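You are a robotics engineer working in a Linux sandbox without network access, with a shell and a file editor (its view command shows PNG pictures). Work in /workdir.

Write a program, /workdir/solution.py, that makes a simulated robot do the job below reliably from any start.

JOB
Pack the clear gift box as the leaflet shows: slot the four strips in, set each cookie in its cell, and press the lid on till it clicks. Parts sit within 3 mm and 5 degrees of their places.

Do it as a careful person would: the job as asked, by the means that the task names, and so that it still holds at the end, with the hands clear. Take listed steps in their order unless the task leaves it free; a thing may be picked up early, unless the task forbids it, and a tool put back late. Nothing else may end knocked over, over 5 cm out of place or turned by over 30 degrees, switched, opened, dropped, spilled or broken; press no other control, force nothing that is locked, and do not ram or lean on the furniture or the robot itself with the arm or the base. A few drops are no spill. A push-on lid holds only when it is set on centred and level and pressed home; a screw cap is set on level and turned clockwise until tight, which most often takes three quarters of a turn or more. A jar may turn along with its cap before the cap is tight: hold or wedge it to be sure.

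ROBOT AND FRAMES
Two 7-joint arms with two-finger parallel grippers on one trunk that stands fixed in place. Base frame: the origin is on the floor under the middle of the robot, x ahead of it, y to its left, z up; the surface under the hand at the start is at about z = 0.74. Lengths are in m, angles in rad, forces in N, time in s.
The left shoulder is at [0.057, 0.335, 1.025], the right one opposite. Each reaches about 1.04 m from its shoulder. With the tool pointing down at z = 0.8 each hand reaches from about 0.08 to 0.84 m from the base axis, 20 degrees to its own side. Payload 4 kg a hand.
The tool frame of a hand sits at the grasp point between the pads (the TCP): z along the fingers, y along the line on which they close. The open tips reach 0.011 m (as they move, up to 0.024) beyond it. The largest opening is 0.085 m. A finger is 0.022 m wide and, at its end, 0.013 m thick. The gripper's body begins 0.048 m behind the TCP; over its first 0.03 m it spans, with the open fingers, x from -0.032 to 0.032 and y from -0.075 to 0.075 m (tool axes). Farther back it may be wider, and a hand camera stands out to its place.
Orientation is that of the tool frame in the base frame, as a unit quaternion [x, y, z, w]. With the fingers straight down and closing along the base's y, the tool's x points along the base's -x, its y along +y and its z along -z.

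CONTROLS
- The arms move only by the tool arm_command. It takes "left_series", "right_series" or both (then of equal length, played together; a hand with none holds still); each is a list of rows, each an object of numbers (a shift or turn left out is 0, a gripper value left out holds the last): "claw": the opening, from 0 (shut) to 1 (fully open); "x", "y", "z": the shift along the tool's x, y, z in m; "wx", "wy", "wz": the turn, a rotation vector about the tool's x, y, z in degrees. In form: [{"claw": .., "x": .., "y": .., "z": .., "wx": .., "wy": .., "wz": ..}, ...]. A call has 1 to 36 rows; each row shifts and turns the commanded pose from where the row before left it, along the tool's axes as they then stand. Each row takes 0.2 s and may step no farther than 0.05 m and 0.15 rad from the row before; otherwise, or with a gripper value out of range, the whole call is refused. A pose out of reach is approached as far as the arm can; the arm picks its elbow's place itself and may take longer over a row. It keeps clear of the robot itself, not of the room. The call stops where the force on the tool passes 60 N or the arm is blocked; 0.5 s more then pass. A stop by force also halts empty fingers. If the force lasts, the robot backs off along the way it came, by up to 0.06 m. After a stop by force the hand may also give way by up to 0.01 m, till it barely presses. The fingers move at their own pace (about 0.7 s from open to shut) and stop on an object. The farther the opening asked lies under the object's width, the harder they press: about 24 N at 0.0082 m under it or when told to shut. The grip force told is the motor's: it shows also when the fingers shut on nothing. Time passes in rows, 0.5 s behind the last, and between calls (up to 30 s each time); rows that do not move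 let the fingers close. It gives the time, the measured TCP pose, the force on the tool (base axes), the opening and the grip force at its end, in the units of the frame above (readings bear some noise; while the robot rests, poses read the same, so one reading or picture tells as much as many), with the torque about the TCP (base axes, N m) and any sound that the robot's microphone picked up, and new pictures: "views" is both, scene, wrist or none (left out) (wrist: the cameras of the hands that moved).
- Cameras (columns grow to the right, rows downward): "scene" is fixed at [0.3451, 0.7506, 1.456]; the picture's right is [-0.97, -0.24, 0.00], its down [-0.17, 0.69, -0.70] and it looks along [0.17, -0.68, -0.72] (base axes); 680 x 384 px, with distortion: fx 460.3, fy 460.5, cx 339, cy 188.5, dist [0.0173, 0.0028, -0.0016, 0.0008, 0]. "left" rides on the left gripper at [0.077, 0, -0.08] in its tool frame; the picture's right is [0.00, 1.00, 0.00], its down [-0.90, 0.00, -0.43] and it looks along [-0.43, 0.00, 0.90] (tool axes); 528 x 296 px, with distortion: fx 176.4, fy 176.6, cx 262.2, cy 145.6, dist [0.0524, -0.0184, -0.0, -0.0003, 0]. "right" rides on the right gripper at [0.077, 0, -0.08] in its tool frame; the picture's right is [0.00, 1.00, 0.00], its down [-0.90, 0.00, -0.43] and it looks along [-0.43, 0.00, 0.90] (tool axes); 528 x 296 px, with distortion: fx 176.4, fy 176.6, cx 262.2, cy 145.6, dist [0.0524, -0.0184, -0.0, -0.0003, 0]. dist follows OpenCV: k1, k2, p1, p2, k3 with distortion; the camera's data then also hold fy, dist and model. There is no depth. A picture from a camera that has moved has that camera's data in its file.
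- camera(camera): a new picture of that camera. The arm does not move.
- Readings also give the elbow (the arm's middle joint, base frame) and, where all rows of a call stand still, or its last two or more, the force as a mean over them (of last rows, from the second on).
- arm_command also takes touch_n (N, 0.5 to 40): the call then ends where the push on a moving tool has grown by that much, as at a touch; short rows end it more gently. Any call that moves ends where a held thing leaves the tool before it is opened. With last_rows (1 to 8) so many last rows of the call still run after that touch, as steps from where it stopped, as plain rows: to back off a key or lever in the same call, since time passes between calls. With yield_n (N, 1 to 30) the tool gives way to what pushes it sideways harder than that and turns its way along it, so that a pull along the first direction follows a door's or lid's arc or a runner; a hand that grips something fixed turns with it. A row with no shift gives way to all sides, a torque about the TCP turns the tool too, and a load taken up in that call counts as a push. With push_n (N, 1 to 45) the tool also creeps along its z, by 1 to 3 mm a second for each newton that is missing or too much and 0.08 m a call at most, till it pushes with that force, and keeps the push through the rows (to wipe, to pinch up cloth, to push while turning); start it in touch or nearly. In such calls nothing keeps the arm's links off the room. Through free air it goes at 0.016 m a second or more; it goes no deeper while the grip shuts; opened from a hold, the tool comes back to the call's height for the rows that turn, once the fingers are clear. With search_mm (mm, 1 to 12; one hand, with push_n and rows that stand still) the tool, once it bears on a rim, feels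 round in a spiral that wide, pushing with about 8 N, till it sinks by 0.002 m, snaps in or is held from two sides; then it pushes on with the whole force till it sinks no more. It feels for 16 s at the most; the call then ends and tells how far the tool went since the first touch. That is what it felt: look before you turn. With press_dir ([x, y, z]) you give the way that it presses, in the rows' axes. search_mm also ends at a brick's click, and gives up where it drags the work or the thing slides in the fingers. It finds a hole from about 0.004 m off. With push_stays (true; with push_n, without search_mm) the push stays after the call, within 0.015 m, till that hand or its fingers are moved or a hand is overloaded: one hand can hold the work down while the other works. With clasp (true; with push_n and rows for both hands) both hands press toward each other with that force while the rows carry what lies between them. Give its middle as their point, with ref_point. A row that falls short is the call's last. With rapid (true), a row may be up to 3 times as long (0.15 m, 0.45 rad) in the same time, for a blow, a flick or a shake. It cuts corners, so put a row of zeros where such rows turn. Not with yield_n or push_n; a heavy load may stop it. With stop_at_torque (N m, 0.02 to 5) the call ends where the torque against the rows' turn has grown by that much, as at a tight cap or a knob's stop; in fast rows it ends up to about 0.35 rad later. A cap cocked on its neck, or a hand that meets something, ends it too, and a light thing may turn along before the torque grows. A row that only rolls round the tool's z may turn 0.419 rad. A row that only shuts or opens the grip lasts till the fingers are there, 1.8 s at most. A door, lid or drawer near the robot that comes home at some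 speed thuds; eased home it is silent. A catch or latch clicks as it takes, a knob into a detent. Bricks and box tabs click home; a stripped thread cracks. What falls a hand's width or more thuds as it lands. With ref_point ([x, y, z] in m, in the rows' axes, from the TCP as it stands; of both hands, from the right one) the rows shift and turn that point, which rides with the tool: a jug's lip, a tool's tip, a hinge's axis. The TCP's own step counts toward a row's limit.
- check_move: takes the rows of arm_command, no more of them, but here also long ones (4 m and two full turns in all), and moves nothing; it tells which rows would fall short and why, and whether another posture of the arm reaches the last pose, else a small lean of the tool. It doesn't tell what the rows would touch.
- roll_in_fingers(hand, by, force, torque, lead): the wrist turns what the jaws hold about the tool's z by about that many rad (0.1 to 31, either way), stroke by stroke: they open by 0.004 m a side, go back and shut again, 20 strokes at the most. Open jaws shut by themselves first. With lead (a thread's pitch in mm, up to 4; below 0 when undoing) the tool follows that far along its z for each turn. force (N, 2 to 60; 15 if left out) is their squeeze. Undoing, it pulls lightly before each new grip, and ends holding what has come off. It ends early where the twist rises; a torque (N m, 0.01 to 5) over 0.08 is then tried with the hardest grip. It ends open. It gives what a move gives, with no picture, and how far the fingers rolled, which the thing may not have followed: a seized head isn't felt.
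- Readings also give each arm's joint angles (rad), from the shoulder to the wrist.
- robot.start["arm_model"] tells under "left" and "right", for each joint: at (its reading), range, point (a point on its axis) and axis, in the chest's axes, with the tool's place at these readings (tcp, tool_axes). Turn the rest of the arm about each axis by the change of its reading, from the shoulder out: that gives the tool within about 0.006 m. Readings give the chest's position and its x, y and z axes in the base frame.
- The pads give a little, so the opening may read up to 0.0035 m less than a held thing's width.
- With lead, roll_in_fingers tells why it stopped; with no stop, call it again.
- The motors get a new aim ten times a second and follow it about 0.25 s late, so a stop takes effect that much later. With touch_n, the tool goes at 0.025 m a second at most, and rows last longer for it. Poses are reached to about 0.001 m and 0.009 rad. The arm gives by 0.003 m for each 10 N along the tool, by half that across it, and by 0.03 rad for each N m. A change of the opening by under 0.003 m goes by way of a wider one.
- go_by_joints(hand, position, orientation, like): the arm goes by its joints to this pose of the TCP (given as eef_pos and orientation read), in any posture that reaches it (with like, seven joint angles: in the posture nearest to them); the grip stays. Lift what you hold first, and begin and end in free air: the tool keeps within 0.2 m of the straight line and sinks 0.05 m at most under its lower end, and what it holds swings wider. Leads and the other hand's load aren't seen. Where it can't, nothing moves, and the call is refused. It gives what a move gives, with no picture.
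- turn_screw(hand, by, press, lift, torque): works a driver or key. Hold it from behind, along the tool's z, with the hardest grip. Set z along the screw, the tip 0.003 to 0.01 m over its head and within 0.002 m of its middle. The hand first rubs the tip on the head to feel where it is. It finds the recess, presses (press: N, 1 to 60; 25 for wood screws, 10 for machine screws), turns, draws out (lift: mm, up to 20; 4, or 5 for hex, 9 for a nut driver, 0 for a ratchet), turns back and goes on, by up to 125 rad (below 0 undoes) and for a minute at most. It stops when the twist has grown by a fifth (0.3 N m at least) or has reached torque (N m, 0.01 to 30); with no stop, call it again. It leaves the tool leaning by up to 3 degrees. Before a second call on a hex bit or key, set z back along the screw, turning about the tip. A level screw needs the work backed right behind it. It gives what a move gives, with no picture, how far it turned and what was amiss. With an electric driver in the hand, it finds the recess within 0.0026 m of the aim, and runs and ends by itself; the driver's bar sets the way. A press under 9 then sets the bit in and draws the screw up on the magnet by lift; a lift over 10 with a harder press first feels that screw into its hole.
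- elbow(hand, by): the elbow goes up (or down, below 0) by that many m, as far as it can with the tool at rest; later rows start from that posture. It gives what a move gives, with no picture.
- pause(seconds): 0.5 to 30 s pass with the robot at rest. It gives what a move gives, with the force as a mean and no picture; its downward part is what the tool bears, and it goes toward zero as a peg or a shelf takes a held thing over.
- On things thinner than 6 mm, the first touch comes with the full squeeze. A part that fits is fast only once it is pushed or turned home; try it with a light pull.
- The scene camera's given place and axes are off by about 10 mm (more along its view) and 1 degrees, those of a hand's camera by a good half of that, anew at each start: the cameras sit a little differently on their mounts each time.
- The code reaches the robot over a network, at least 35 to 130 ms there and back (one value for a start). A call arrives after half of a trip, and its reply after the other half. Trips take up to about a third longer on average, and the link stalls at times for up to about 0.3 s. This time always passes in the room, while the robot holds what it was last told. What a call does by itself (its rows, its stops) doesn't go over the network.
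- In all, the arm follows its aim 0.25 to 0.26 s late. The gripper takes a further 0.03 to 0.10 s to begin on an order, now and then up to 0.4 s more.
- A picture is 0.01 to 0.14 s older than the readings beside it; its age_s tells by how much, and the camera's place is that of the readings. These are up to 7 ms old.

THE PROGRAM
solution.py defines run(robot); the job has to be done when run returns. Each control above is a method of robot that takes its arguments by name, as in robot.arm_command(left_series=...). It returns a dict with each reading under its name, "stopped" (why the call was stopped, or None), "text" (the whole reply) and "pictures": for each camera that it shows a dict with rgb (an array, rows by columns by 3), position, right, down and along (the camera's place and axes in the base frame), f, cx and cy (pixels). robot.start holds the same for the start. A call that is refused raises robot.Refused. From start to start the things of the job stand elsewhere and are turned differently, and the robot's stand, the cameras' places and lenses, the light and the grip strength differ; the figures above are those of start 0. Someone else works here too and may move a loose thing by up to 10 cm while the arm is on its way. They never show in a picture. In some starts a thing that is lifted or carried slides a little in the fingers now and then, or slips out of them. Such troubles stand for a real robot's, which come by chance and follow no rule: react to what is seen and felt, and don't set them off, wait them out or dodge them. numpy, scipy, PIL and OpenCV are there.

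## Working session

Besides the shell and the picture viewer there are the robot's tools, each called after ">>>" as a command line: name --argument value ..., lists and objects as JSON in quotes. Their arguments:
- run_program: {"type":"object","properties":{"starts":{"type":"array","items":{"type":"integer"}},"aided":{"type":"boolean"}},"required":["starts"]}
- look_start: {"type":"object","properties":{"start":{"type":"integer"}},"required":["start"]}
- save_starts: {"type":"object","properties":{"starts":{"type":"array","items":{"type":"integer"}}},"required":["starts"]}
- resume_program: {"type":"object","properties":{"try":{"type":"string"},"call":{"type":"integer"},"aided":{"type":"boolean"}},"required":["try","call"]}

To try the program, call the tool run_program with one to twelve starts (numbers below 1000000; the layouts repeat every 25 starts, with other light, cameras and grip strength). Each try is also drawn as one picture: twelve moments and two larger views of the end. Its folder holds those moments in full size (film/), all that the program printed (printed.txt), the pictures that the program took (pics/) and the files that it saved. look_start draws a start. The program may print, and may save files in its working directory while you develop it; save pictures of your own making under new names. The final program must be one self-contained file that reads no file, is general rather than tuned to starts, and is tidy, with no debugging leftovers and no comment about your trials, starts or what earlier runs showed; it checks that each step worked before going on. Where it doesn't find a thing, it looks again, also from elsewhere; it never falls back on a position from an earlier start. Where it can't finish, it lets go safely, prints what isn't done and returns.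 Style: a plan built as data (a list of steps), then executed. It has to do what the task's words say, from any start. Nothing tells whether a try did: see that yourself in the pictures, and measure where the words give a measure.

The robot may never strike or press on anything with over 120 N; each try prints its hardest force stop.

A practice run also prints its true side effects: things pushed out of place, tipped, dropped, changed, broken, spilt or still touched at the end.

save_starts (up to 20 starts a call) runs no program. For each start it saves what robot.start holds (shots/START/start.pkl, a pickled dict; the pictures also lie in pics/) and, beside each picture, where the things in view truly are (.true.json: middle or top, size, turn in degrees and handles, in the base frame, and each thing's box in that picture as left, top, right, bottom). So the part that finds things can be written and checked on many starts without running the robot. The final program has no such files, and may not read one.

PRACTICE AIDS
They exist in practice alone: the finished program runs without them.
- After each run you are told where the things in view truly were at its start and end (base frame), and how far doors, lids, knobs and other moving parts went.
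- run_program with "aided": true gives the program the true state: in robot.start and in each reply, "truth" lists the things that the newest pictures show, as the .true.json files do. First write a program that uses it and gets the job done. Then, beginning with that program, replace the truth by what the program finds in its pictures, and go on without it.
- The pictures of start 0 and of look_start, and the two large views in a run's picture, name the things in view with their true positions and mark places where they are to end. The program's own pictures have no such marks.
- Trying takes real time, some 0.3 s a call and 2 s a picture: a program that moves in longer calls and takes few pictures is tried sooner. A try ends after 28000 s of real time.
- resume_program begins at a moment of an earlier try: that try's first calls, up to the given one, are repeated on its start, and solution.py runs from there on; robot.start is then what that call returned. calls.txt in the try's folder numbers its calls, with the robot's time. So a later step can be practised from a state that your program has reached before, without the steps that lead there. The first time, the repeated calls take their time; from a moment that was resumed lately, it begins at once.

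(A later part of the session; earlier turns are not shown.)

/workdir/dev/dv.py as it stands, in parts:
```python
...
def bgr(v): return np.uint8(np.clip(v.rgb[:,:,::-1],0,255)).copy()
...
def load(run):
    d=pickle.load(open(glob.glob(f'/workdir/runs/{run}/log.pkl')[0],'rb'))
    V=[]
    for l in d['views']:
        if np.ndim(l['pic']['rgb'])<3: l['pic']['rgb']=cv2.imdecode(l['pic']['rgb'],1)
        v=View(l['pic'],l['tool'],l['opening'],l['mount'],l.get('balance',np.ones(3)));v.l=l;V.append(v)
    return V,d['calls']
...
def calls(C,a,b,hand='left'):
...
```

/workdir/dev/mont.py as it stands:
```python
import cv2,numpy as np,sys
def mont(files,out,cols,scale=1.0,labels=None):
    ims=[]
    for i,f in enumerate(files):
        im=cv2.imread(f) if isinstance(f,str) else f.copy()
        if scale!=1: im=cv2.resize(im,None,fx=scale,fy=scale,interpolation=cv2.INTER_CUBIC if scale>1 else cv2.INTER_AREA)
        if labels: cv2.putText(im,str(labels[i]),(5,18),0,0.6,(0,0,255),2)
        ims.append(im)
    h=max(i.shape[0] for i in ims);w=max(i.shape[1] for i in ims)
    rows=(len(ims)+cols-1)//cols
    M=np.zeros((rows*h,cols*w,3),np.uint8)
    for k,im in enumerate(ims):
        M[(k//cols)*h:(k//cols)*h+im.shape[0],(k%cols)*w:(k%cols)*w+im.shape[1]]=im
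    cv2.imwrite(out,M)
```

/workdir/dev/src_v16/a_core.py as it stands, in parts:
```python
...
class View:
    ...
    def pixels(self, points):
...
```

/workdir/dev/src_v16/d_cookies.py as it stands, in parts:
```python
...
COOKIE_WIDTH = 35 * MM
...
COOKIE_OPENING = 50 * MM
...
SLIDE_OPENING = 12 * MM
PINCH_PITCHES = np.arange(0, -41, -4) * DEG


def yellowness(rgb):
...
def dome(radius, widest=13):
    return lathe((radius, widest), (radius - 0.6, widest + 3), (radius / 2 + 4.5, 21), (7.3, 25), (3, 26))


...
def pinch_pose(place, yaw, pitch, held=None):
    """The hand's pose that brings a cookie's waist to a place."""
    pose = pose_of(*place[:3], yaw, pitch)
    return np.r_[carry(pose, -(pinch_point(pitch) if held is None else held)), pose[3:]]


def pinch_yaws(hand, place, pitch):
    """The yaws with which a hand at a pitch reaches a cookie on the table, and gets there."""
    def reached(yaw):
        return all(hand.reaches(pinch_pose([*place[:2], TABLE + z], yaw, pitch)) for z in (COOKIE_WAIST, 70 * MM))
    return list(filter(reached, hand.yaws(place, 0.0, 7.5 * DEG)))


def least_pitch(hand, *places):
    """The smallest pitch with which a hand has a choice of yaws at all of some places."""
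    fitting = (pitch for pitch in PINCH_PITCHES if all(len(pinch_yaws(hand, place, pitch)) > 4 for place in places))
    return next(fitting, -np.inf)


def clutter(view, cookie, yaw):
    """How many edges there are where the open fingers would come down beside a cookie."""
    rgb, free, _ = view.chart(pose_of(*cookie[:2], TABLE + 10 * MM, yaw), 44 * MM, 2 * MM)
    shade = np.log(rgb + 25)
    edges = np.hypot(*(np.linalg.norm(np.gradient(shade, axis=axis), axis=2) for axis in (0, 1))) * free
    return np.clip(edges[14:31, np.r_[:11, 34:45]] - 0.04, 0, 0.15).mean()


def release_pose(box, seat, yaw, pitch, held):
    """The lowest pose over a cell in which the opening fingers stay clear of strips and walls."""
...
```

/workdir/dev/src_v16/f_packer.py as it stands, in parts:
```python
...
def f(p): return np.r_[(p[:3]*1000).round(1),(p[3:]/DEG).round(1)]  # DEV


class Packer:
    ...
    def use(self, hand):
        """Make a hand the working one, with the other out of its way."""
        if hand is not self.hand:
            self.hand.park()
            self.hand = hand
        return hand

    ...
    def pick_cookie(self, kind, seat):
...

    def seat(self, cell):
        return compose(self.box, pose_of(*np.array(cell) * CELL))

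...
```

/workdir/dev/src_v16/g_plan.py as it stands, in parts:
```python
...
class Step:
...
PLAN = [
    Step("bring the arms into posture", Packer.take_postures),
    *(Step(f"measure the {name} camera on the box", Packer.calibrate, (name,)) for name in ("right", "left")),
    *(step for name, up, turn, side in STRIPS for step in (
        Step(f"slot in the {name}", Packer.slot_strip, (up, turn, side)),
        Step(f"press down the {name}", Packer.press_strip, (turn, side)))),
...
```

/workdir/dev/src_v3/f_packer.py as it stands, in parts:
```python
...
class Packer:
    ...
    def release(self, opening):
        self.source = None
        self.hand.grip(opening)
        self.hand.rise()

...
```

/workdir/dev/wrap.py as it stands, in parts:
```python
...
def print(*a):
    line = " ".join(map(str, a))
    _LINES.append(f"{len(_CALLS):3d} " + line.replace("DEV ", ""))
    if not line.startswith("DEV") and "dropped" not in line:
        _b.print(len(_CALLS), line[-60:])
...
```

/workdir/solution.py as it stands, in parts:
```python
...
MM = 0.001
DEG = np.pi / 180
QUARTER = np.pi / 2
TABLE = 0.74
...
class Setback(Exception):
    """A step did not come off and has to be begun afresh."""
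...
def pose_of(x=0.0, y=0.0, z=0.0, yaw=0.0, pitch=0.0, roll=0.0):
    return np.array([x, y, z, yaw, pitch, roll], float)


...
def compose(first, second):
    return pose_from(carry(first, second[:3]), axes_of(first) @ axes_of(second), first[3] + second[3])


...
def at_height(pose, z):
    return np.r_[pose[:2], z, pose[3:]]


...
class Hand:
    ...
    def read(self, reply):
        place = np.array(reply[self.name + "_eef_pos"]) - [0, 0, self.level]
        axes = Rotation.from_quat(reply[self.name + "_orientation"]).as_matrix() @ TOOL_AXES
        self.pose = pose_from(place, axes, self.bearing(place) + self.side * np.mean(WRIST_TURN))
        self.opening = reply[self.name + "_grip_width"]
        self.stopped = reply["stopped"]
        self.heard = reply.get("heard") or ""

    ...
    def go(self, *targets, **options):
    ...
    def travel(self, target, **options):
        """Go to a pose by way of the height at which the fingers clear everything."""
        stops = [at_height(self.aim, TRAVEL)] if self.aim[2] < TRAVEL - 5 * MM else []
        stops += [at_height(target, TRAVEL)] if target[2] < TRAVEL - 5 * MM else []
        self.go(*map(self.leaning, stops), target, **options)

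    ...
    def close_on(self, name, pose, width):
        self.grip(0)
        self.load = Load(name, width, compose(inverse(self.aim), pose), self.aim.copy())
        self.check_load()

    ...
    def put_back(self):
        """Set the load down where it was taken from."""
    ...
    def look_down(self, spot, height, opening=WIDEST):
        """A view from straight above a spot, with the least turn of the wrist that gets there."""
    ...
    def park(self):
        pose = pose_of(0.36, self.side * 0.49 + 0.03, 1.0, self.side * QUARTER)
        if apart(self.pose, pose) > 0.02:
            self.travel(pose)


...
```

View /workdir/dev/m1.png

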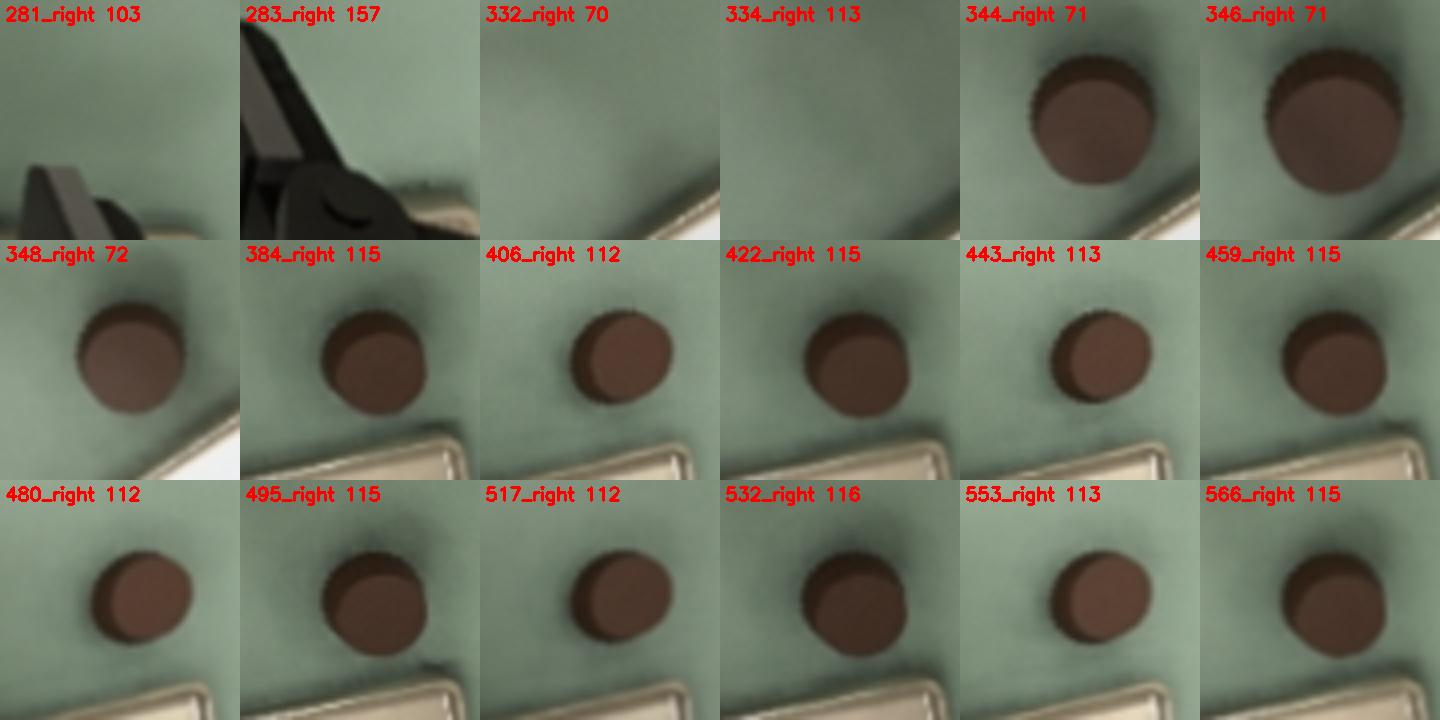

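View /workdir/runs/065_start571/film.png

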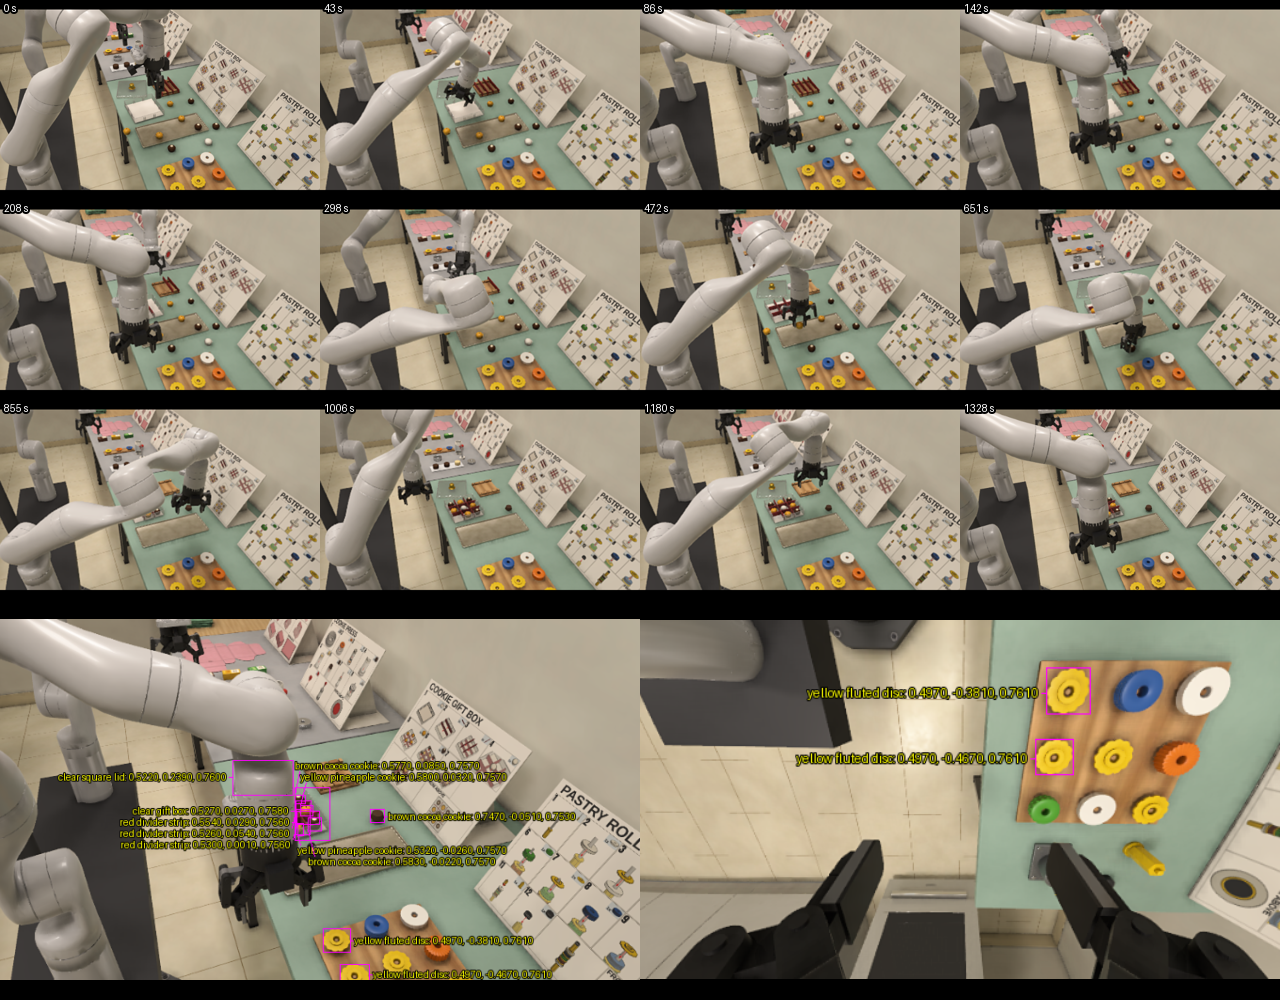

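```bash
cd /workdir/dev; grep -n "def set_cookie" -A32 src/f_packer.py; grep -n "def find_cookie" -A22 src/f_packer.py; grep -n "def kind_of" -A20 src/d_cookies.py; cat src/g_plan.py | tail -30
python - <<'E'
p='src/d_cookies.py'; s=open(p).read()
s=s.replace('''PINCH_PITCHES = np.arange(0, -41, -4) * DEG
''','''PINCH_PITCHES = np.arange(0, -41, -4) * DEG
MEETING = np.array([0.52, -0.08, 0.96])
''')
s=s.replace('''def clutter(''','''def sideways(hand):
    """A cookie's pose for passing it on: its axis points at a hand, whose fingers go between the other's."""
    return pose_of(*MEETING, (1 + hand.side) * QUARTER, -QUARTER / 2, QUARTER)


def clutter(''')
open(p,'w').write(s)
p='src/f_packer.py'; s=open(p).read()
s=s.replace('''    def seat(self, cell):''','''    def turn_cookie(self, kind, seat):
        """Pass an overturned cookie to the other hand, which takes it from the side of its dome."""
        def pinch(hand, pitch, distance):
            return compose(sideways(hand), pinch_pose([0, 0, distance], 0, pitch))

        holder, other = self.hand, self.left if self.hand is self.right else self.right
        pitch = least_pitch(other, seat)
        if not np.isfinite(pitch):
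            raise Setback("the cell is out of the other hand's reach")
        holder.travel(pose_of(*MEETING, holder.side * QUARTER))
        try:
            holder.go(pinch(holder, holder.load.source[4], 0))
            other.go(pinch(other, pitch, 0.06), opening=COOKIE_OPENING)
            other.go(pinch(other, pitch, -MM), step=0.01)
            other.close_on(f"{kind} cookie", sideways(other), COOKIE_WIDTH)
            print("DEV passed", other.force, holder.opening, f(other.pose - other.aim))
            other.load.source = release_pose(self.box, seat, pinch_yaws(other, seat, pitch)[0], pitch, None)
            holder, other = other, holder
        finally:
            self.hand = holder
            other.release(COOKIE_OPENING)
            other.go(compose(other.aim, pose_of(z=0.06)), step=0.02)
            other.park()
            holder.go(pose_of(*MEETING, holder.side * QUARTER))

    def seat(self, cell):''')
open(p,'w').write(s)
E
cat > flip1.py <<'E'


# ---- experiment: overturn one cookie of each kind and photograph it
def overturn(self, kind):
    self.pick_cookie(kind, self.seat((0, 0)))
    place = self.sightings[kind].pop()[0]
    pitch0 = self.hand.load.source[4]
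    self.turn_cookie(kind, place)
    hand = self.hand
    src = hand.load.source
    print("FLIP", kind, hand.name, round(pitch0 / DEG), round(src[4] / DEG), f(place)[:2])
    hand.load.source = pinch_pose(at_height(place, TABLE + 13 * MM), src[3], src[4])
    hand.put_back()
    self.astray = False
    self.use(max((self.left, self.right), key=lambda h: least_pitch(h, place)))
    for dx, dy, h in ((0, 0, 0.2), (-0.1, 0.05, 0.24), (-0.1, -0.12, 0.3)):
        self.hand.look_down(place + pose_of(dx, dy), h)
PLAN[3:] = [Step("overturn " + k, overturn, (k,)) for k in ("white", "yellow", "brown")]
ATTEMPTS = 2
E
cat src/*.py flip1.py wrap.py > ../solution.py
```

```text
377:    def set_cookie(self, kind, cell):
378-        """Set a cookie of a kind into a cell of the box, unless one has slipped into it already."""
379-        if not self.hand.load:
380-            self.scattered |= self.astray
381-            if self.scattered and fit_cookie(self.see_box(), kind, self.seat(cell))[1] > BOXED_AGREEMENT:
382-                return
383-            self.pick_cookie(kind, self.seat(cell))
384-        hand, seat = self.hand, self.seat(cell)
385-        pitch, waist = hand.load.source[4], hand.load.held[:3] * [1, 0, 1]
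386-        poses = [release_pose(self.box, seat, yaw, pitch, waist) for yaw in pinch_yaws(hand, seat, pitch)]
387-        if not poses:
388-            hand.put_back()
389-            raise Setback("the cell is out of reach")
390-        pose = min(poses, key=lambda pose: pose[2] + 0.001 * abs(pose[3] - hand.pose[3]))
391-        self.approach_box(at_height(pose, pose[2] + 22 * MM))
392-        gap = hand.lower(pose, pose[2], touch=3, step=4 * MM)
393-        print("DEV drop", cell, round((pose[2] - FLOOR) * 1000), f(hand.pose - pose), hand.stopped is not None)
394-        if gap > 4 * MM:
395-            raise Setback("the cookie met something over its cell")
396-        self.sightings[kind].pop()
397-        self.astray = False
398-        hand.release(42 * MM)
399-
400-    def measure_cookie(self, view, kind, cell):
401-        """The pose of the cookie in a cell, from a view of the box or else from right over the cell."""
402-        for height in (0.2, 0.17, 0.23, None):
403-            cookie, agreement = fit_cookie(view, kind, self.seat(cell))
404-            print("DEV landed", cell, f(cookie - self.seat(cell))[:2], round(agreement, 2))
405-            if agreement > BOXED_AGREEMENT:
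406-                return fit([view], [BOXED_COOKIES[kind]], cookie, [0.002, 0.002, 0, 0, 0, 0], (3, 2.5))[0]
407-            if height:
408-                view = self.hand.look_down(self.seat(cell), height)
409-        raise Setback(f"no upright {kind} cookie shows in its cell")
332:    def find_cookie(self, kind, seat):
333-        """Bring the better hand over a cookie of a kind; gives the cookie's pose and the view of it."""
334-        for _ in range(len(SURVEY) + 1):
335-            while self.sightings[kind]:
336-                cookie, agreement = self.sightings[kind].pop()
337-                hand = self.use(max((self.hand, self.left, self.right), key=lambda h: least_pitch(h, cookie, seat)))
338-                for height in (0.2, 0.18, 0.23):
339-                    view = hand.look_down(cookie, height, COOKIE_OPENING)
340-                    near = [pose for pose, _ in spot_cookies(view, kind, self.box, 0.15)]
341-                    if not near and agreement < 0.8:
342-                        break
343-                    cookie = min(near, key=lambda pose: apart(pose, view.eye), default=cookie)
344-                    print("DEV cookie", kind, hand.name, f(cookie)[:2], round(fit_cookie(view, kind, cookie)[1], 2))
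345-                    if near and apart(cookie, view.eye) < 0.015:
346-                        self.sight(kind, cookie, 2.0)
347-                        return cookie, view
348-            self.survey_cookies()
349-        raise Setback(f"no {kind} cookie was found")
350-
351-    def pick_cookie(self, kind, seat):
352-        cookie, view = self.find_cookie(kind, seat)
353-        hand = self.hand
354-        least = least_pitch(hand, cookie, seat)
50:def kind_of(view, pose):
51-    """Which cookie stands at a pose, by the colour of its dome and the mark on its top."""
52-    flank, free = view.colours(view.pixels(carry(pose, ring(10 * MM, 22 * MM))))
53-    top = view.colours(view.pixels(carry(pose, np.vstack([ring(r * MM, COOKIE_HEIGHT) for r in (0.5, 2, 3.5)]))))[0]
54-    flank, light = np.median(flank, axis=0), np.median(view.rgb[..., 1])
55-    mark = top[:, 1] / (flank[1] + 1)
56-    if free.mean() < 0.8:
57-        return None
58-    if yellowness(flank) > 0.19 and redness(flank) < 0.05 and mark.min() < 0.95:
59-        return "yellow"
60-    if flank[1] < 0.5 * light and mark.max() > 2:
61-        return "brown"
62-    if yellowness(flank) < 0.08 and abs(redness(flank)) < 0.05 and flank[1] > 0.8 * light and mark.min() > 0.85:
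63-        return "white"
64-    return None
65-
66-
67-def round_things(view, half):
68-    """Poses near the point under a camera at which something of a cookie's size stands out."""
69-    step = 2 * MM
70-    rgb, free, points = view.chart(pose_of(*view.eye[:2], TABLE + 17 * MM), half, step)
    *(step for kind, cell in CELLS for step in (
        Step(f"set a {kind} cookie in cell {cell}", Packer.set_cookie, (kind, cell)),
        Step(f"centre the cookie in cell {cell}", Packer.centre_cookies, (1.7 * MM, (kind, cell))))),
    Step("check all cookies", Packer.centre_cookies, (2 * MM, *CELLS)),
    Step("press the lid on", Packer.press_lid, (2 * MM, *CELLS)),
    Step("check the lid", Packer.check_lid),
]


def carry_out(packer, step, failures):
    """Do one step, beginning it afresh after each setback; False if it cannot be done."""
    for attempt in range(ATTEMPTS):
        try:
            if attempt:
                packer.hand.back_off()
            step.action(packer, *step.arguments)
            return True
        except failures as failure:
            print(f"{step.title}: {failure}")
    return False


def run(robot):
    packer, failures, steps = Packer(robot), (Setback, robot.Refused), list(PLAN)
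    while steps and carry_out(packer, steps[0], failures):
        print("DEV done", steps[0].title)
        steps.pop(0)
    if steps:
        carry_out(packer, Step("take the hands away", Packer.withdraw), failures)
    print("Not done: " + "; ".join(step.title for step in steps) if steps else "The box is packed and shut.")
```

>>> run_program --starts '[315,318]' --aided true

```text
start 315: the program ran to its end; ended at 354 s after 143 calls; force stops 0; side effects: none; picture: runs/066_start315/film.png
truly, at the start (base frame, m): clear gift box middle [0.466, 0.102, 0.758], turned -102.0 degrees; red divider strip middle [0.627, 0.154, 0.76], turned -96.0 degrees; red divider strip middle [0.659, 0.15, 0.76], turned -96.0 degrees; red divider strip middle [0.692, 0.147, 0.76], turned -96.0 degrees; red divider strip middle [0.725, 0.144, 0.76], turned -96.0 degrees; white sugar cookie middle [0.542, -0.24, 0.753], turned 144.0 degrees; yellow pineapple cookie middle [0.377, -0.109, 0.753], turned 114.0 degrees; yellow pineapple cookie middle [0.534, -0.132, 0.757], turned -76.0 degrees; yellow pineapple cookie middle [0.471, -0.106, 0.757], turned 40.0 degrees; yellow pineapple cookie middle [0.787, -0.221, 0.753], turned 96.0 degrees; brown cocoa cookie middle [0.44, -0.232, 0.753], turned -53.0 degrees; brown cocoa cookie middle [0.79, -0.086, 0.753], turned 113.0 degrees; brown cocoa cookie middle [0.605, -0.25, 0.753], turned 94.0 degrees; brown cocoa cookie middle [0.664, 0.025, 0.753], turned 145.0 degrees; clear square lid middle [0.5, 0.369, 0.76], turned 145.0 degrees; blue grooved ring middle [0.533, -0.331, 0.765], turned -90.0 degrees
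truly, at the end (base frame, m): clear gift box middle [0.498, 0.065, 0.758], turned -102.0 degrees; red divider strip middle [0.627, 0.154, 0.76], turned -96.0 degrees; red divider strip middle [0.659, 0.15, 0.76], turned -96.0 degrees; red divider strip middle [0.692, 0.147, 0.76], turned -96.0 degrees; red divider strip middle [0.725, 0.144, 0.76], turned -96.0 degrees; white sugar cookie middle [0.543, -0.24, 0.753], turned -137.0 degrees; yellow pineapple cookie middle [0.377, -0.109, 0.753], turned 164.0 degrees; yellow pineapple cookie middle [0.534, -0.132, 0.757], turned -76.0 degrees; yellow pineapple cookie middle [0.471, -0.106, 0.757], turned 40.0 degrees; yellow pineapple cookie middle [0.787, -0.221, 0.753], turned 96.0 degrees; brown cocoa cookie middle [0.443, -0.233, 0.753], turned 114.0 degrees; brown cocoa cookie middle [0.79, -0.086, 0.753], turned 113.0 degrees; brown cocoa cookie middle [0.605, -0.25, 0.753], turned 94.0 degrees; brown cocoa cookie middle [0.664, 0.025, 0.753], turned 145.0 degrees; clear square lid middle [0.5, 0.369, 0.76], turned 145.0 degrees; yellow fluted disc middle [0.447, -0.331, 0.761], turned -90.0 degrees
24 e the right camera on the box: the views of the box disagree
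79 FLIP white left 0 -8 [ 541.8 -239.9]
106 FLIP yellow left 0 0 [ 376.8 -109. ]
132 FLIP brown right 0 0 [ 440.4 -232.7]
143 The box is packed and shut.

start 318: the program ran to its end; ended at 235 s after 96 calls; force stops 0; side effects: none; picture: runs/066_start318/film.png
truly, at the start (base frame, m): clear gift box middle [0.375, 0.081, 0.758], turned -94.0 degrees; red divider strip middle [0.522, 0.186, 0.76], turned -66.0 degrees; red divider strip middle [0.552, 0.2, 0.76], turned -66.0 degrees; red divider strip middle [0.583, 0.213, 0.76], turned -66.0 degrees; red divider strip middle [0.613, 0.227, 0.76], turned -66.0 degrees; white sugar cookie middle [0.525, -0.229, 0.753], turned 33.0 degrees; yellow pineapple cookie middle [0.352, -0.217, 0.753], turned 161.0 degrees; yellow pineapple cookie middle [0.416, -0.055, 0.757], turned -57.0 degrees; yellow pineapple cookie middle [0.329, -0.136, 0.757], turned 45.0 degrees; yellow pineapple cookie middle [0.535, 0.026, 0.753], turned 70.0 degrees; brown cocoa cookie middle [0.403, -0.142, 0.757], turned -54.0 degrees; brown cocoa cookie middle [0.343, -0.064, 0.757], turned -62.0 degrees; brown cocoa cookie middle [0.613, -0.257, 0.753], turned -106.0 degrees; brown cocoa cookie middle [0.521, -0.131, 0.757], turned 61.0 degrees; clear square lid middle [0.353, 0.31, 0.76], turned -169.0 degrees; blue grooved ring middle [0.433, -0.331, 0.765], turned -90.0 degrees
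truly, at the end (base frame, m): clear gift box middle [0.375, 0.081, 0.758], turned -94.0 degrees; red divider strip middle [0.522, 0.186, 0.76], turned -66.0 degrees; red divider strip middle [0.552, 0.2, 0.76], turned -66.0 degrees; red divider strip middle [0.583, 0.213, 0.76], turned -66.0 degrees; red divider strip middle [0.613, 0.227, 0.76], turned -66.0 degrees; white sugar cookie middle [0.524, -0.229, 0.753], turned 20.0 degrees; yellow pineapple cookie middle [0.353, -0.217, 0.753], turned 161.0 degrees; yellow pineapple cookie middle [0.416, -0.055, 0.757], turned -57.0 degrees; yellow pineapple cookie middle [0.33, -0.136, 0.757], turned 45.0 degrees; yellow pineapple cookie middle [0.535, 0.026, 0.753], turned 70.0 degrees; brown cocoa cookie middle [0.403, -0.142, 0.757], turned -54.0 degrees; brown cocoa cookie middle [0.343, -0.064, 0.757], turned -62.0 degrees; brown cocoa cookie middle [0.521, -0.131, 0.757], turned 61.0 degrees; clear square lid middle [0.353, 0.31, 0.76], turned -169.0 degrees; green dotted ring middle [0.347, -0.503, 0.765], turned -90.0 degrees; yellow fluted disc middle [0.347, -0.417, 0.761], turned -90.0 degrees
62 FLIP white left 0 -4 [ 525.4 -228.7]
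85 mething outside); the commanded pose is now the measured one
91 n yellow: the fingers met something beside the yellow cookie
96 Not done: overturn yellow; overturn brown
```

```bash
cd /workdir/dev; for s in 315 318; do sed -n '/^ [5-9][0-9]\|^1[0-9][0-9]/p' ../runs/066_start$s/dev.txt | cut -c1-260; done; python - <<'E'
from dv import *
V,C=load('066_start318'); calls(C,76,92,'left'); print(); calls(C,76,92,'right')
E
```

```text
 58 calib left [ 497.6   65.1  743.4 -213.4   -0.     0. ] [-1.2  2.7  5.8  4.9 -0.1  4.9] 0.98
 58 balance [0.9864 0.9981 1.0174]
 58 done measure the left camera on the box
 61 sightings [ 0.38 -0.02] {'w': [], 'y': [[533, -132], [376, -108], [470, -106]], 'b': [[439, -230]]}
 63 sightings [ 0.38 -0.22] {'w': [[542, -240]], 'y': [[533, -132], [471, -107], [377, -111]], 'b': [[604, -250], [440, -232]]}
 65 cookie white right [ 541.8 -239.9] 1.0
 67 hover 0 0.002 [-0.1  0.1] 0.84
 69 grip white cookie [ -0.5   0.1 -20.4  60.    0.    0. ] 0.035 [ 0.1 -0.4  0. ]
 75 grip white cookie [  0.8  -0.3 -19.2  -0.    8.   -0. ] 0.0353 [-1.5  0.4  1.1]
 75 passed [-1.5  0.4  1.1] 0.035 [-0.7 -0.5  0.3 -0.1  0.1  0.1]
 79 FLIP white left 0 -8 [ 541.8 -239.9]
 90 done overturn white
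 92 cookie yellow right [ 376.8 -109. ] 0.96
 94 hover 0 0.024 [3.3 0.2] 0.79
 96 grip yellow cookie [  0.1   0.1 -19.8 172.5  -0.    0. ] 0.0348 [-0.8  0.9  0.2]
102 grip yellow cookie [  0.2   0.1 -19.1   0.    0.    0. ] 0.0351 [-0.5  0.7  0.1]
102 passed [-0.5  0.7  0.1] 0.0348 [-0.4  0.   0.3 -0.   0.1 -0.1]
106 FLIP yellow left 0 0 [ 376.8 -109. ]
116 done overturn yellow
118 cookie brown left [ 440.4 -232.7] 1.0
120 hover 0 0.003 [ 0.7 -0.5] 0.86
122 grip brown cookie [   0.2   -0.3  -20.3 -150.     0.     0. ] 0.0344 [-0.2  0.   0.5]
128 grip brown cookie [  0.4   0.1 -18.8  -0.   -0.    0. ] 0.0353 [-0.8  0.   0. ]
128 passed [-0.8  0.   0. ] 0.0344 [-0.5  0.3  0.1  0.5  0.3  0. ]
132 FLIP brown right 0 0 [ 440.4 -232.7]
143 done overturn brown
143 The box is packed and shut.
 50 hover 0 0.002 [0.3 0.3] 0.82
 52 grip white cookie [  0.1   0.1 -20.   22.5   0.   -0. ] 0.0347 [ 1.  -0.2  0.6]
 58 grip white cookie [  0.9  -0.4 -18.5  -0.    4.   -0. ] 0.035 [ 2.   0.8 -0.4]
 58 passed [ 2.   0.8 -0.4] 0.0347 [ 0.6 -0.3  0.2 -0.1  0.2 -0.1]
 62 FLIP white left 0 -4 [ 525.4 -228.7]
 73 done overturn white
 75 cookie yellow right [ 352.3 -216.6] 1.0
 77 hover 0 0.004 [-1.6  3.1] 0.96
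 79 grip yellow cookie [ -0.   -0.4 -20.1  60.   -0.   -0. ] 0.0352 [ 0.3  0.  -0.9]
 85 overturn yellow: the right arm was stopped: stopped in row 19 (right hand): the arm was blocked (forearm on something outside); the commanded pose is now the measured one
 87 cookie yellow right [ 329.4 -135.5] 1.0
 89 hover 0 0.014 [-0.3 -0.8] 0.62
 91 overturn yellow: the fingers met something beside the yellow cookie
 96 Not done: overturn yellow; overturn brown
76 arm_command 0 t 186.3 p [ 358.2  519.9 1000.8] asked [0. 0. 0.] err [0. 0. 0.] [0. 0. 0.] F [0.0, -0.6, -0.4] [0.04, 0.0, 0.0] 0.0467 
77 camera
78 arm_command 0 t 190.1 p [ 358.2  519.9 1000.8] asked [0. 0. 0.] err [0. 0. 0.] [0. 0. 0.] F [0.4, -1.0, 0.9] [0.02, 0.02, -0.02] 0.0467 
79 arm_command 0 t 191.8 p [ 358.2  519.9 1000.8] asked [0. 0. 0.] err [0. 0. 0.] [0. 0. 0.] F [0.2, 0.2, 0.4] [-0.02, 0.01, 0.02] 0.0467 
80 arm_command 0 t 194.3 p [ 358.2  519.9 1000.8] asked [0. 0. 0.] err [0. 0. 0.] [0. 0. 0.] F [-0.2, 0.0, 0.5] [0.01, -0.05, -0.01] 0.0467 
81 arm_command 0 t 197.5 p [ 358.2  519.9 1000.7] asked [0. 0. 0.] err [ 0.   0.  -0.1] [0. 0. 0.] F [-0.1, -0.4, -0.1] [0.01, 0.01, -0.02] 0.0467 
82 arm_command 0 t 202.8 p [ 358.2  520.3 1001. ] asked [0. 0. 0.] err [0.  0.4 0.3] [0. 0. 0.] F [0.3, -0.6, 0.1] [0.07, -0.01, -0.01] 0.0467 stopped in row 19 (right hand): the arm 
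83 arm_command 1 t 204.1 p [ 358.2  520.3 1001. ] asked [0. 0. 0.] err [0. 0. 0.] [0. 0. 0.] F [-0.1, 0.2, -1.4] [0.02, 0.01, 0.03] 0.0499 
84 arm_command 10 t 206.7 p [ 356.5  520.4 1060.8] asked [-0.2 -0.  60. ] err [-1.5  0.1 -0.2] [ 0. -0.  0.] F [-0.3, 0.8, 0.1] [0.02, 0.02, -0.03] 0.0499 
85 arm_command 0 t 211.8 p [ 356.5  520.4 1060.7] asked [0. 0. 0.] err [ 0.   0.  -0.1] [0. 0. 0.] F [0.0, 0.0, -0.2] [-0.02, -0.01, -0.02] 0.0499 
86 arm_command 0 t 215.1 p [ 356.5  520.4 1060.8] asked [0. 0. 0.] err [0.  0.  0.1] [0. 0. 0.] F [0.1, -0.5, 0.1] [-0.01, -0.01, 0.02] 0.0499 
87 camera
88 arm_command 0 t 218.8 p [ 356.5  520.4 1060.7] asked [0. 0. 0.] err [ 0.   0.  -0.1] [0. 0. 0.] F [0.3, -0.2, 0.4] [0.02, 0.02, 0.02] 0.0499 
89 camera
90 arm_command 0 t 220.1 p [ 356.4  520.4 1060.8] asked [0. 0. 0.] err [-0.1  0.   0.1] [0. 0. 0.] F [-0.2, 0.3, 0.3] [-0.03, 0.02, -0.01] 0.0499 stopped in row 3 (right hand): the force
91 arm_command 0 t 221.3 p [ 356.5  520.4 1060.7] asked [0. 0. 0.] err [ 0.1  0.  -0.1] [0. 0. 0.] F [0.0, -0.2, 0.6] [-0.01, 0.01, -0.01] 0.0499 stopped in row 3 (right hand): the force
92 arm_command 0 t 224.6 p [ 356.5  520.4 1060.7] asked [0. 0. 0.] err [0. 0. 0.] [0. 0. 0.] F [0.2, 0.1, -0.4] [-0.01, 0.03, -0.03] 0.0499 

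76 arm_command 12 t 186.3 p [ 352.8 -216.9  808.1] asked [  0.1  61.6 -40.1] err [ 0.4 -0.8  0.6] [-0.02  0.03 -0.07] F [0.3, 0.2, 0.1] [0.0, 0.02, -0.03] 0.0499 
77 camera
78 arm_command 15 t 190.1 p [ 353.1 -216.2  772.6] asked [ -0.2   0.2 -35.2] err [ 0.5  0.5 -0.3] [ 0.01 -0.01 -0.01] F [0.4, 0.4, -0.3] [0.02, 0.02, 0.03] 0.0499 
79 arm_command 1 t 191.8 p [ 353.1 -216.3  772.7] asked [0. 0. 0.] err [ 0.  -0.1  0.1] [0. 0. 0.] F [0.3, 0.0, -0.9] [-0.02, 0.01, -0.02] 0.0352 
80 arm_command 10 t 194.3 p [ 353.3 -217.   832.8] asked [-0.1 -0.1 62.4] err [ 0.3 -0.6 -2.3] [0. 0. 0.] F [-0.3, -0.2, -0.3] [0.01, 0.03, 0.0] 0.0352 
81 arm_command 13 t 197.5 p [519.6 -79.1 960.6] asked [167.2 136.3 126.2] err [-0.9  1.6  1.6] [0.   0.29 0.08] F [-0.6, 0.6, -0.3] [-0.01, 0.01, 0.04] 0.0352 
82 arm_command 24 t 202.8 p [504.8 -97.  973.4] asked [  0.2 -20.4  -0.3] err [-15.    2.5  13.1] [-5.28 -4.08 -1.53] F [0.4, 0.5, -0.1] [0.0, 0.01, -0.03] 0.0352 stopped in row 19 (right hand): the arm 
83 arm_command 0 t 204.1 p [504.9 -96.9 973.6] asked [0. 0. 0.] err [0.1 0.1 0.2] [ 0.08 -0.03 -0.03] F [0.0, 0.5, 0.3] [0.0, -0.06, -0.01] 0.0352 
84 arm_command 0 t 206.7 p [505.  -96.9 973.6] asked [0. 0. 0.] err [0.1 0.  0. ] [0. 0. 0.] F [0.4, -0.9, -0.4] [0.03, -0.02, -0.06] 0.0352 
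85 arm_command 23 t 211.8 p [520.1 -80.1 960. ] asked [ 15.2  17.  -13.4] err [-0.1 -0.2 -0.2] [ 0.16 -0.05  0.03] F [-0.7, -0.2, -0.5] [0.01, -0.02, 0.0] 0.0352 
86 arm_command 13 t 215.1 p [ 330.  -197.4  848.2] asked [-191.1 -116.6 -112.8] err [ 1.  -0.7  1. ] [-0.4   0.14  0.09] F [-0.1, 0.8, -0.3] [-0.03, -0.01, 0.0] 0.0352 
87 camera
88 arm_command 10 t 218.8 p [ 329.7 -135.6  807.8] asked [  0.   61.6 -40.6] err [-0.3  0.2  0.2] [-0.09 -0.11 -0.03] F [-0.1, 0.4, 0.0] [-0.01, 0.0, -0.02] 0.0352 
89 camera
90 arm_command 15 t 220.1 p [ 329.  -134.1  802.9] asked [ -0.1  -0.1 -35.1] err [-0.6  1.6 30.2] [0.15 0.13 0.01] F [-0.4, 0.0, 0.8] [-0.01, 0.03, -0.04] 0.0352 stopped in row 3 (right hand): the force
91 arm_command 27 t 221.3 p [ 329.5 -134.8  803. ] asked [ -0.2   0.  -30.4] err [ 0.7 -0.7 30.5] [-0.05 -0.17  0.  ] F [0.3, -0.4, 1.1] [-0.01, 0.01, -0.01] 0.0352 stopped in row 3 (right hand): the force
92 arm_command 14 t 224.6 p [ 351.6 -215.6  802.9] asked [ 23.2 -80.9  -0.3] err [-1.1  0.1  0.2] [ 0.19 -0.14  0.13] F [0.4, -0.2, -0.9] [0.02, -0.01, 0.02] 0.0352 
```

View /workdir/runs/066_start318/film.png

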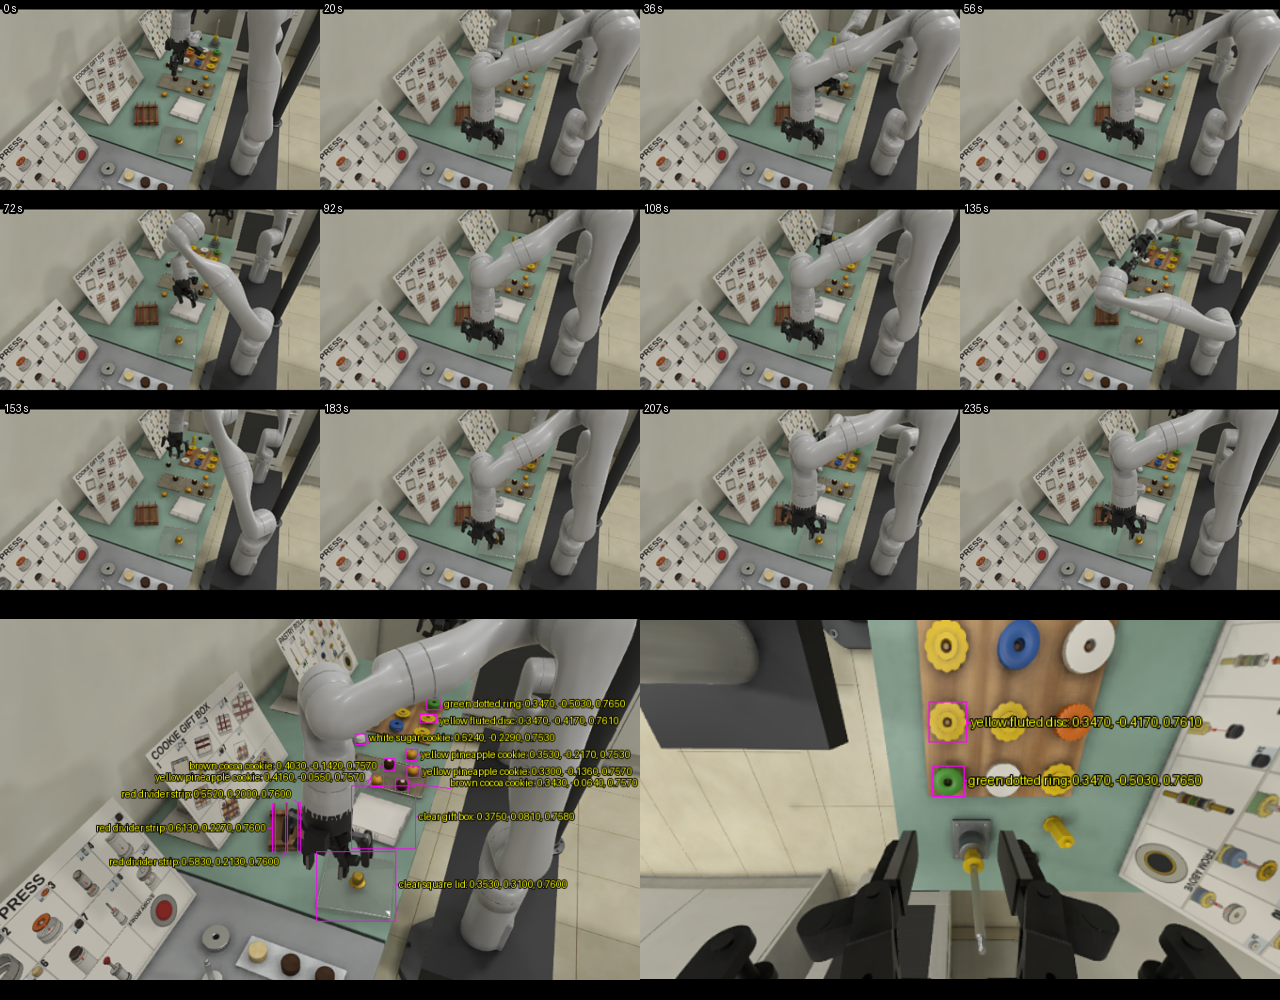

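```bash
cd /workdir/dev; python - <<'E'
from dv import *
for run,ns in (('066_start318',(54,55,57,81,82)),('066_start315',(71,72,74,98,99,101,124,125,127))):
    V,C=load(run)
    for n in ns:
        r=C[n-1][2]; print(run[-3:],n,*[(h[0],np.round(r[h+'_elbow'],2),np.round(r[h+'_joint angles'],1)) for h in ('left','right')])
print(C[81][2]['text'][:200])
V,C=load('066_start315'); ims=[]
pl={'white':(.543,-.24),'yellow':(.377,-.109),'brown':(.443,-.233)}
for (k,c),(a,b) in zip(pl.items(),((80,90),(107,116),(133,143))):
    c=np.r_[c,0.76]; row=[]
    for v in [v for v in V if a<=v.l['n']<=b]+[[v for v in V if v.l['n']<a-10 and 'find_cookie' in v.l['where']][-1]]:
        p=v.pixels(c[None])[0]
        row.append(cv2.resize(cv2.getRectSubPix(bgr(v),(60,60),(float(p[0]),float(p[1]))),None,fx=5,fy=5,interpolation=cv2.INTER_CUBIC))
    ims.append(np.hstack(row[:4]))
cv2.imwrite('m1.png',np.vstack(ims))
E
ls ../runs/066_start318/film
```

```text
318 54 ('l', array([0.11, 0.38, 1.44]), array([-0.7,  0.2, -0.2,  1.8,  0. ,  1.1,  2.1])) ('r', array([ 0.3 , -0.27,  1.37]), array([ 0.3,  0.6, -0.4,  1.3,  0.3,  1.2,  0.9]))
318 55 ('l', array([0.11, 0.38, 1.44]), array([-0.7,  0.2, -0.2,  1.8,  0. ,  1.1,  2.1])) ('r', array([ 0.32, -0.65,  0.95]), array([-0.9,  1.8, -1.6,  1.8,  0.2,  0.7,  2.3]))
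318 57 ('l', array([0.43, 0.43, 1.19]), array([-0.2,  1.2, -0.7,  1.8, -1.5,  1. ,  2.1])) ('r', array([ 0.32, -0.65,  0.95]), array([-0.9,  1.8, -1.6,  1.8,  0.2,  0.7,  2.3]))
318 81 ('l', array([0.12, 0.36, 1.44]), array([-0.3,  0.2,  0.3,  1.8, -0. ,  1.1,  2.2])) ('r', array([ 0.33, -0.32,  1.34]), array([ 0.1,  0.7, -0.8,  1.3,  0.5,  1.3,  0.7]))
318 82 ('l', array([0.12, 0.36, 1.44]), array([-0.3,  0.2,  0.3,  1.8, -0. ,  1.1,  2.2])) ('r', array([ 0.31, -0.65,  0.92]), array([-0.9,  1.8, -1.7,  1.8,  0.7,  0.7,  1.9]))
315 71 ('l', array([0.07, 0.48, 1.42]), array([-1.5,  0.4, -1.2,  1.8,  0.4,  1.2,  1.7])) ('r', array([ 0.29, -0.27,  1.37]), array([ 0.3,  0.6, -0.4,  1.3,  0.2,  1.2,  0.9]))
315 72 ('l', array([0.07, 0.48, 1.42]), array([-1.5,  0.4, -1.2,  1.8,  0.4,  1.2,  1.7])) ('r', array([ 0.32, -0.65,  0.95]), array([-0.9,  1.8, -1.5,  1.8,  0.2,  0.7,  2.3]))
315 74 ('l', array([0.41, 0.55, 0.94]), array([-0.5,  1.8, -1.4,  1.8, -0.6,  0.2,  1.6])) ('r', array([ 0.32, -0.65,  0.95]), array([-0.9,  1.8, -1.5,  1.8,  0.2,  0.7,  2.3]))
315 98 ('l', array([0.1 , 0.39, 1.44]), array([-0.8,  0.2, -0.3,  1.8,  0.1,  1.1,  2.1])) ('r', array([ 0.32, -0.31,  1.35]), array([ 0.1,  0.7, -0.7,  1.3,  0.5,  1.3,  0.7]))
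315 99 ('l', array([0.1 , 0.39, 1.44]), array([-0.8,  0.2, -0.3,  1.8,  0.1,  1.1,  2.1])) ('r', array([ 0.31, -0.64,  0.89]), array([-0.8,  1.9, -1.7,  1.8,  0.5,  0.7,  2.1]))
315 101 ('l', array([0.43, 0.46, 1.18]), array([-0.3,  1.2, -0.8,  1.8, -1.3,  0.8,  2. ])) ('r', array([ 0.31, -0.64,  0.89]), array([-0.8,  1.9, -1.7,  1.8,  0.5,  0.7,  2.1]))
315 124 ('l', array([0.3 , 0.14, 1.31]), array([ 0.7,  0.8, -0.1,  0.9,  0.1,  1.4,  0.8])) ('r', array([ 0.07, -0.55,  1.39]), array([-1.5,  0.6, -1.6,  1.9,  0.6,  1.3,  1.3]))
315 125 ('l', array([0.43, 0.46, 1.18]), array([-0.3,  1.2, -0.8,  1.8, -1.4,  0.9,  2. ])) ('r', array([ 0.07, -0.55,  1.39]), array([-1.5,  0.6, -1.6,  1.9,  0.6,  1.3,  1.3]))
315 127 ('l', array([0.43, 0.45, 1.18]), array([-0.3,  1.2, -0.8,  1.8, -1.4,  0.9,  2. ])) ('r', array([ 0.32, -0.64,  0.9 ]), array([-0.8,  1.9, -1.7,  1.8,  0.5,  0.7,  2.1]))
time: 195.5
left_eef_pos: [0.5414, -0.2392, 0.7704]
left_orientation: [0.978, -0.195, 0.068, 0.014]
left_wrist_force: [0.8, -0.1, 0.4]
left_mean force: [0.08, 0.14, -0.26]
left_wrist_torque: [0.0, -0.
00_0s.png
01_20s.png
02_36s.png
03_56s.png
04_72s.png
05_92s.png
06_108s.png
07_135s.png
08_153s.png
09_183s.png
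10_207s.png
11_235s.png
```

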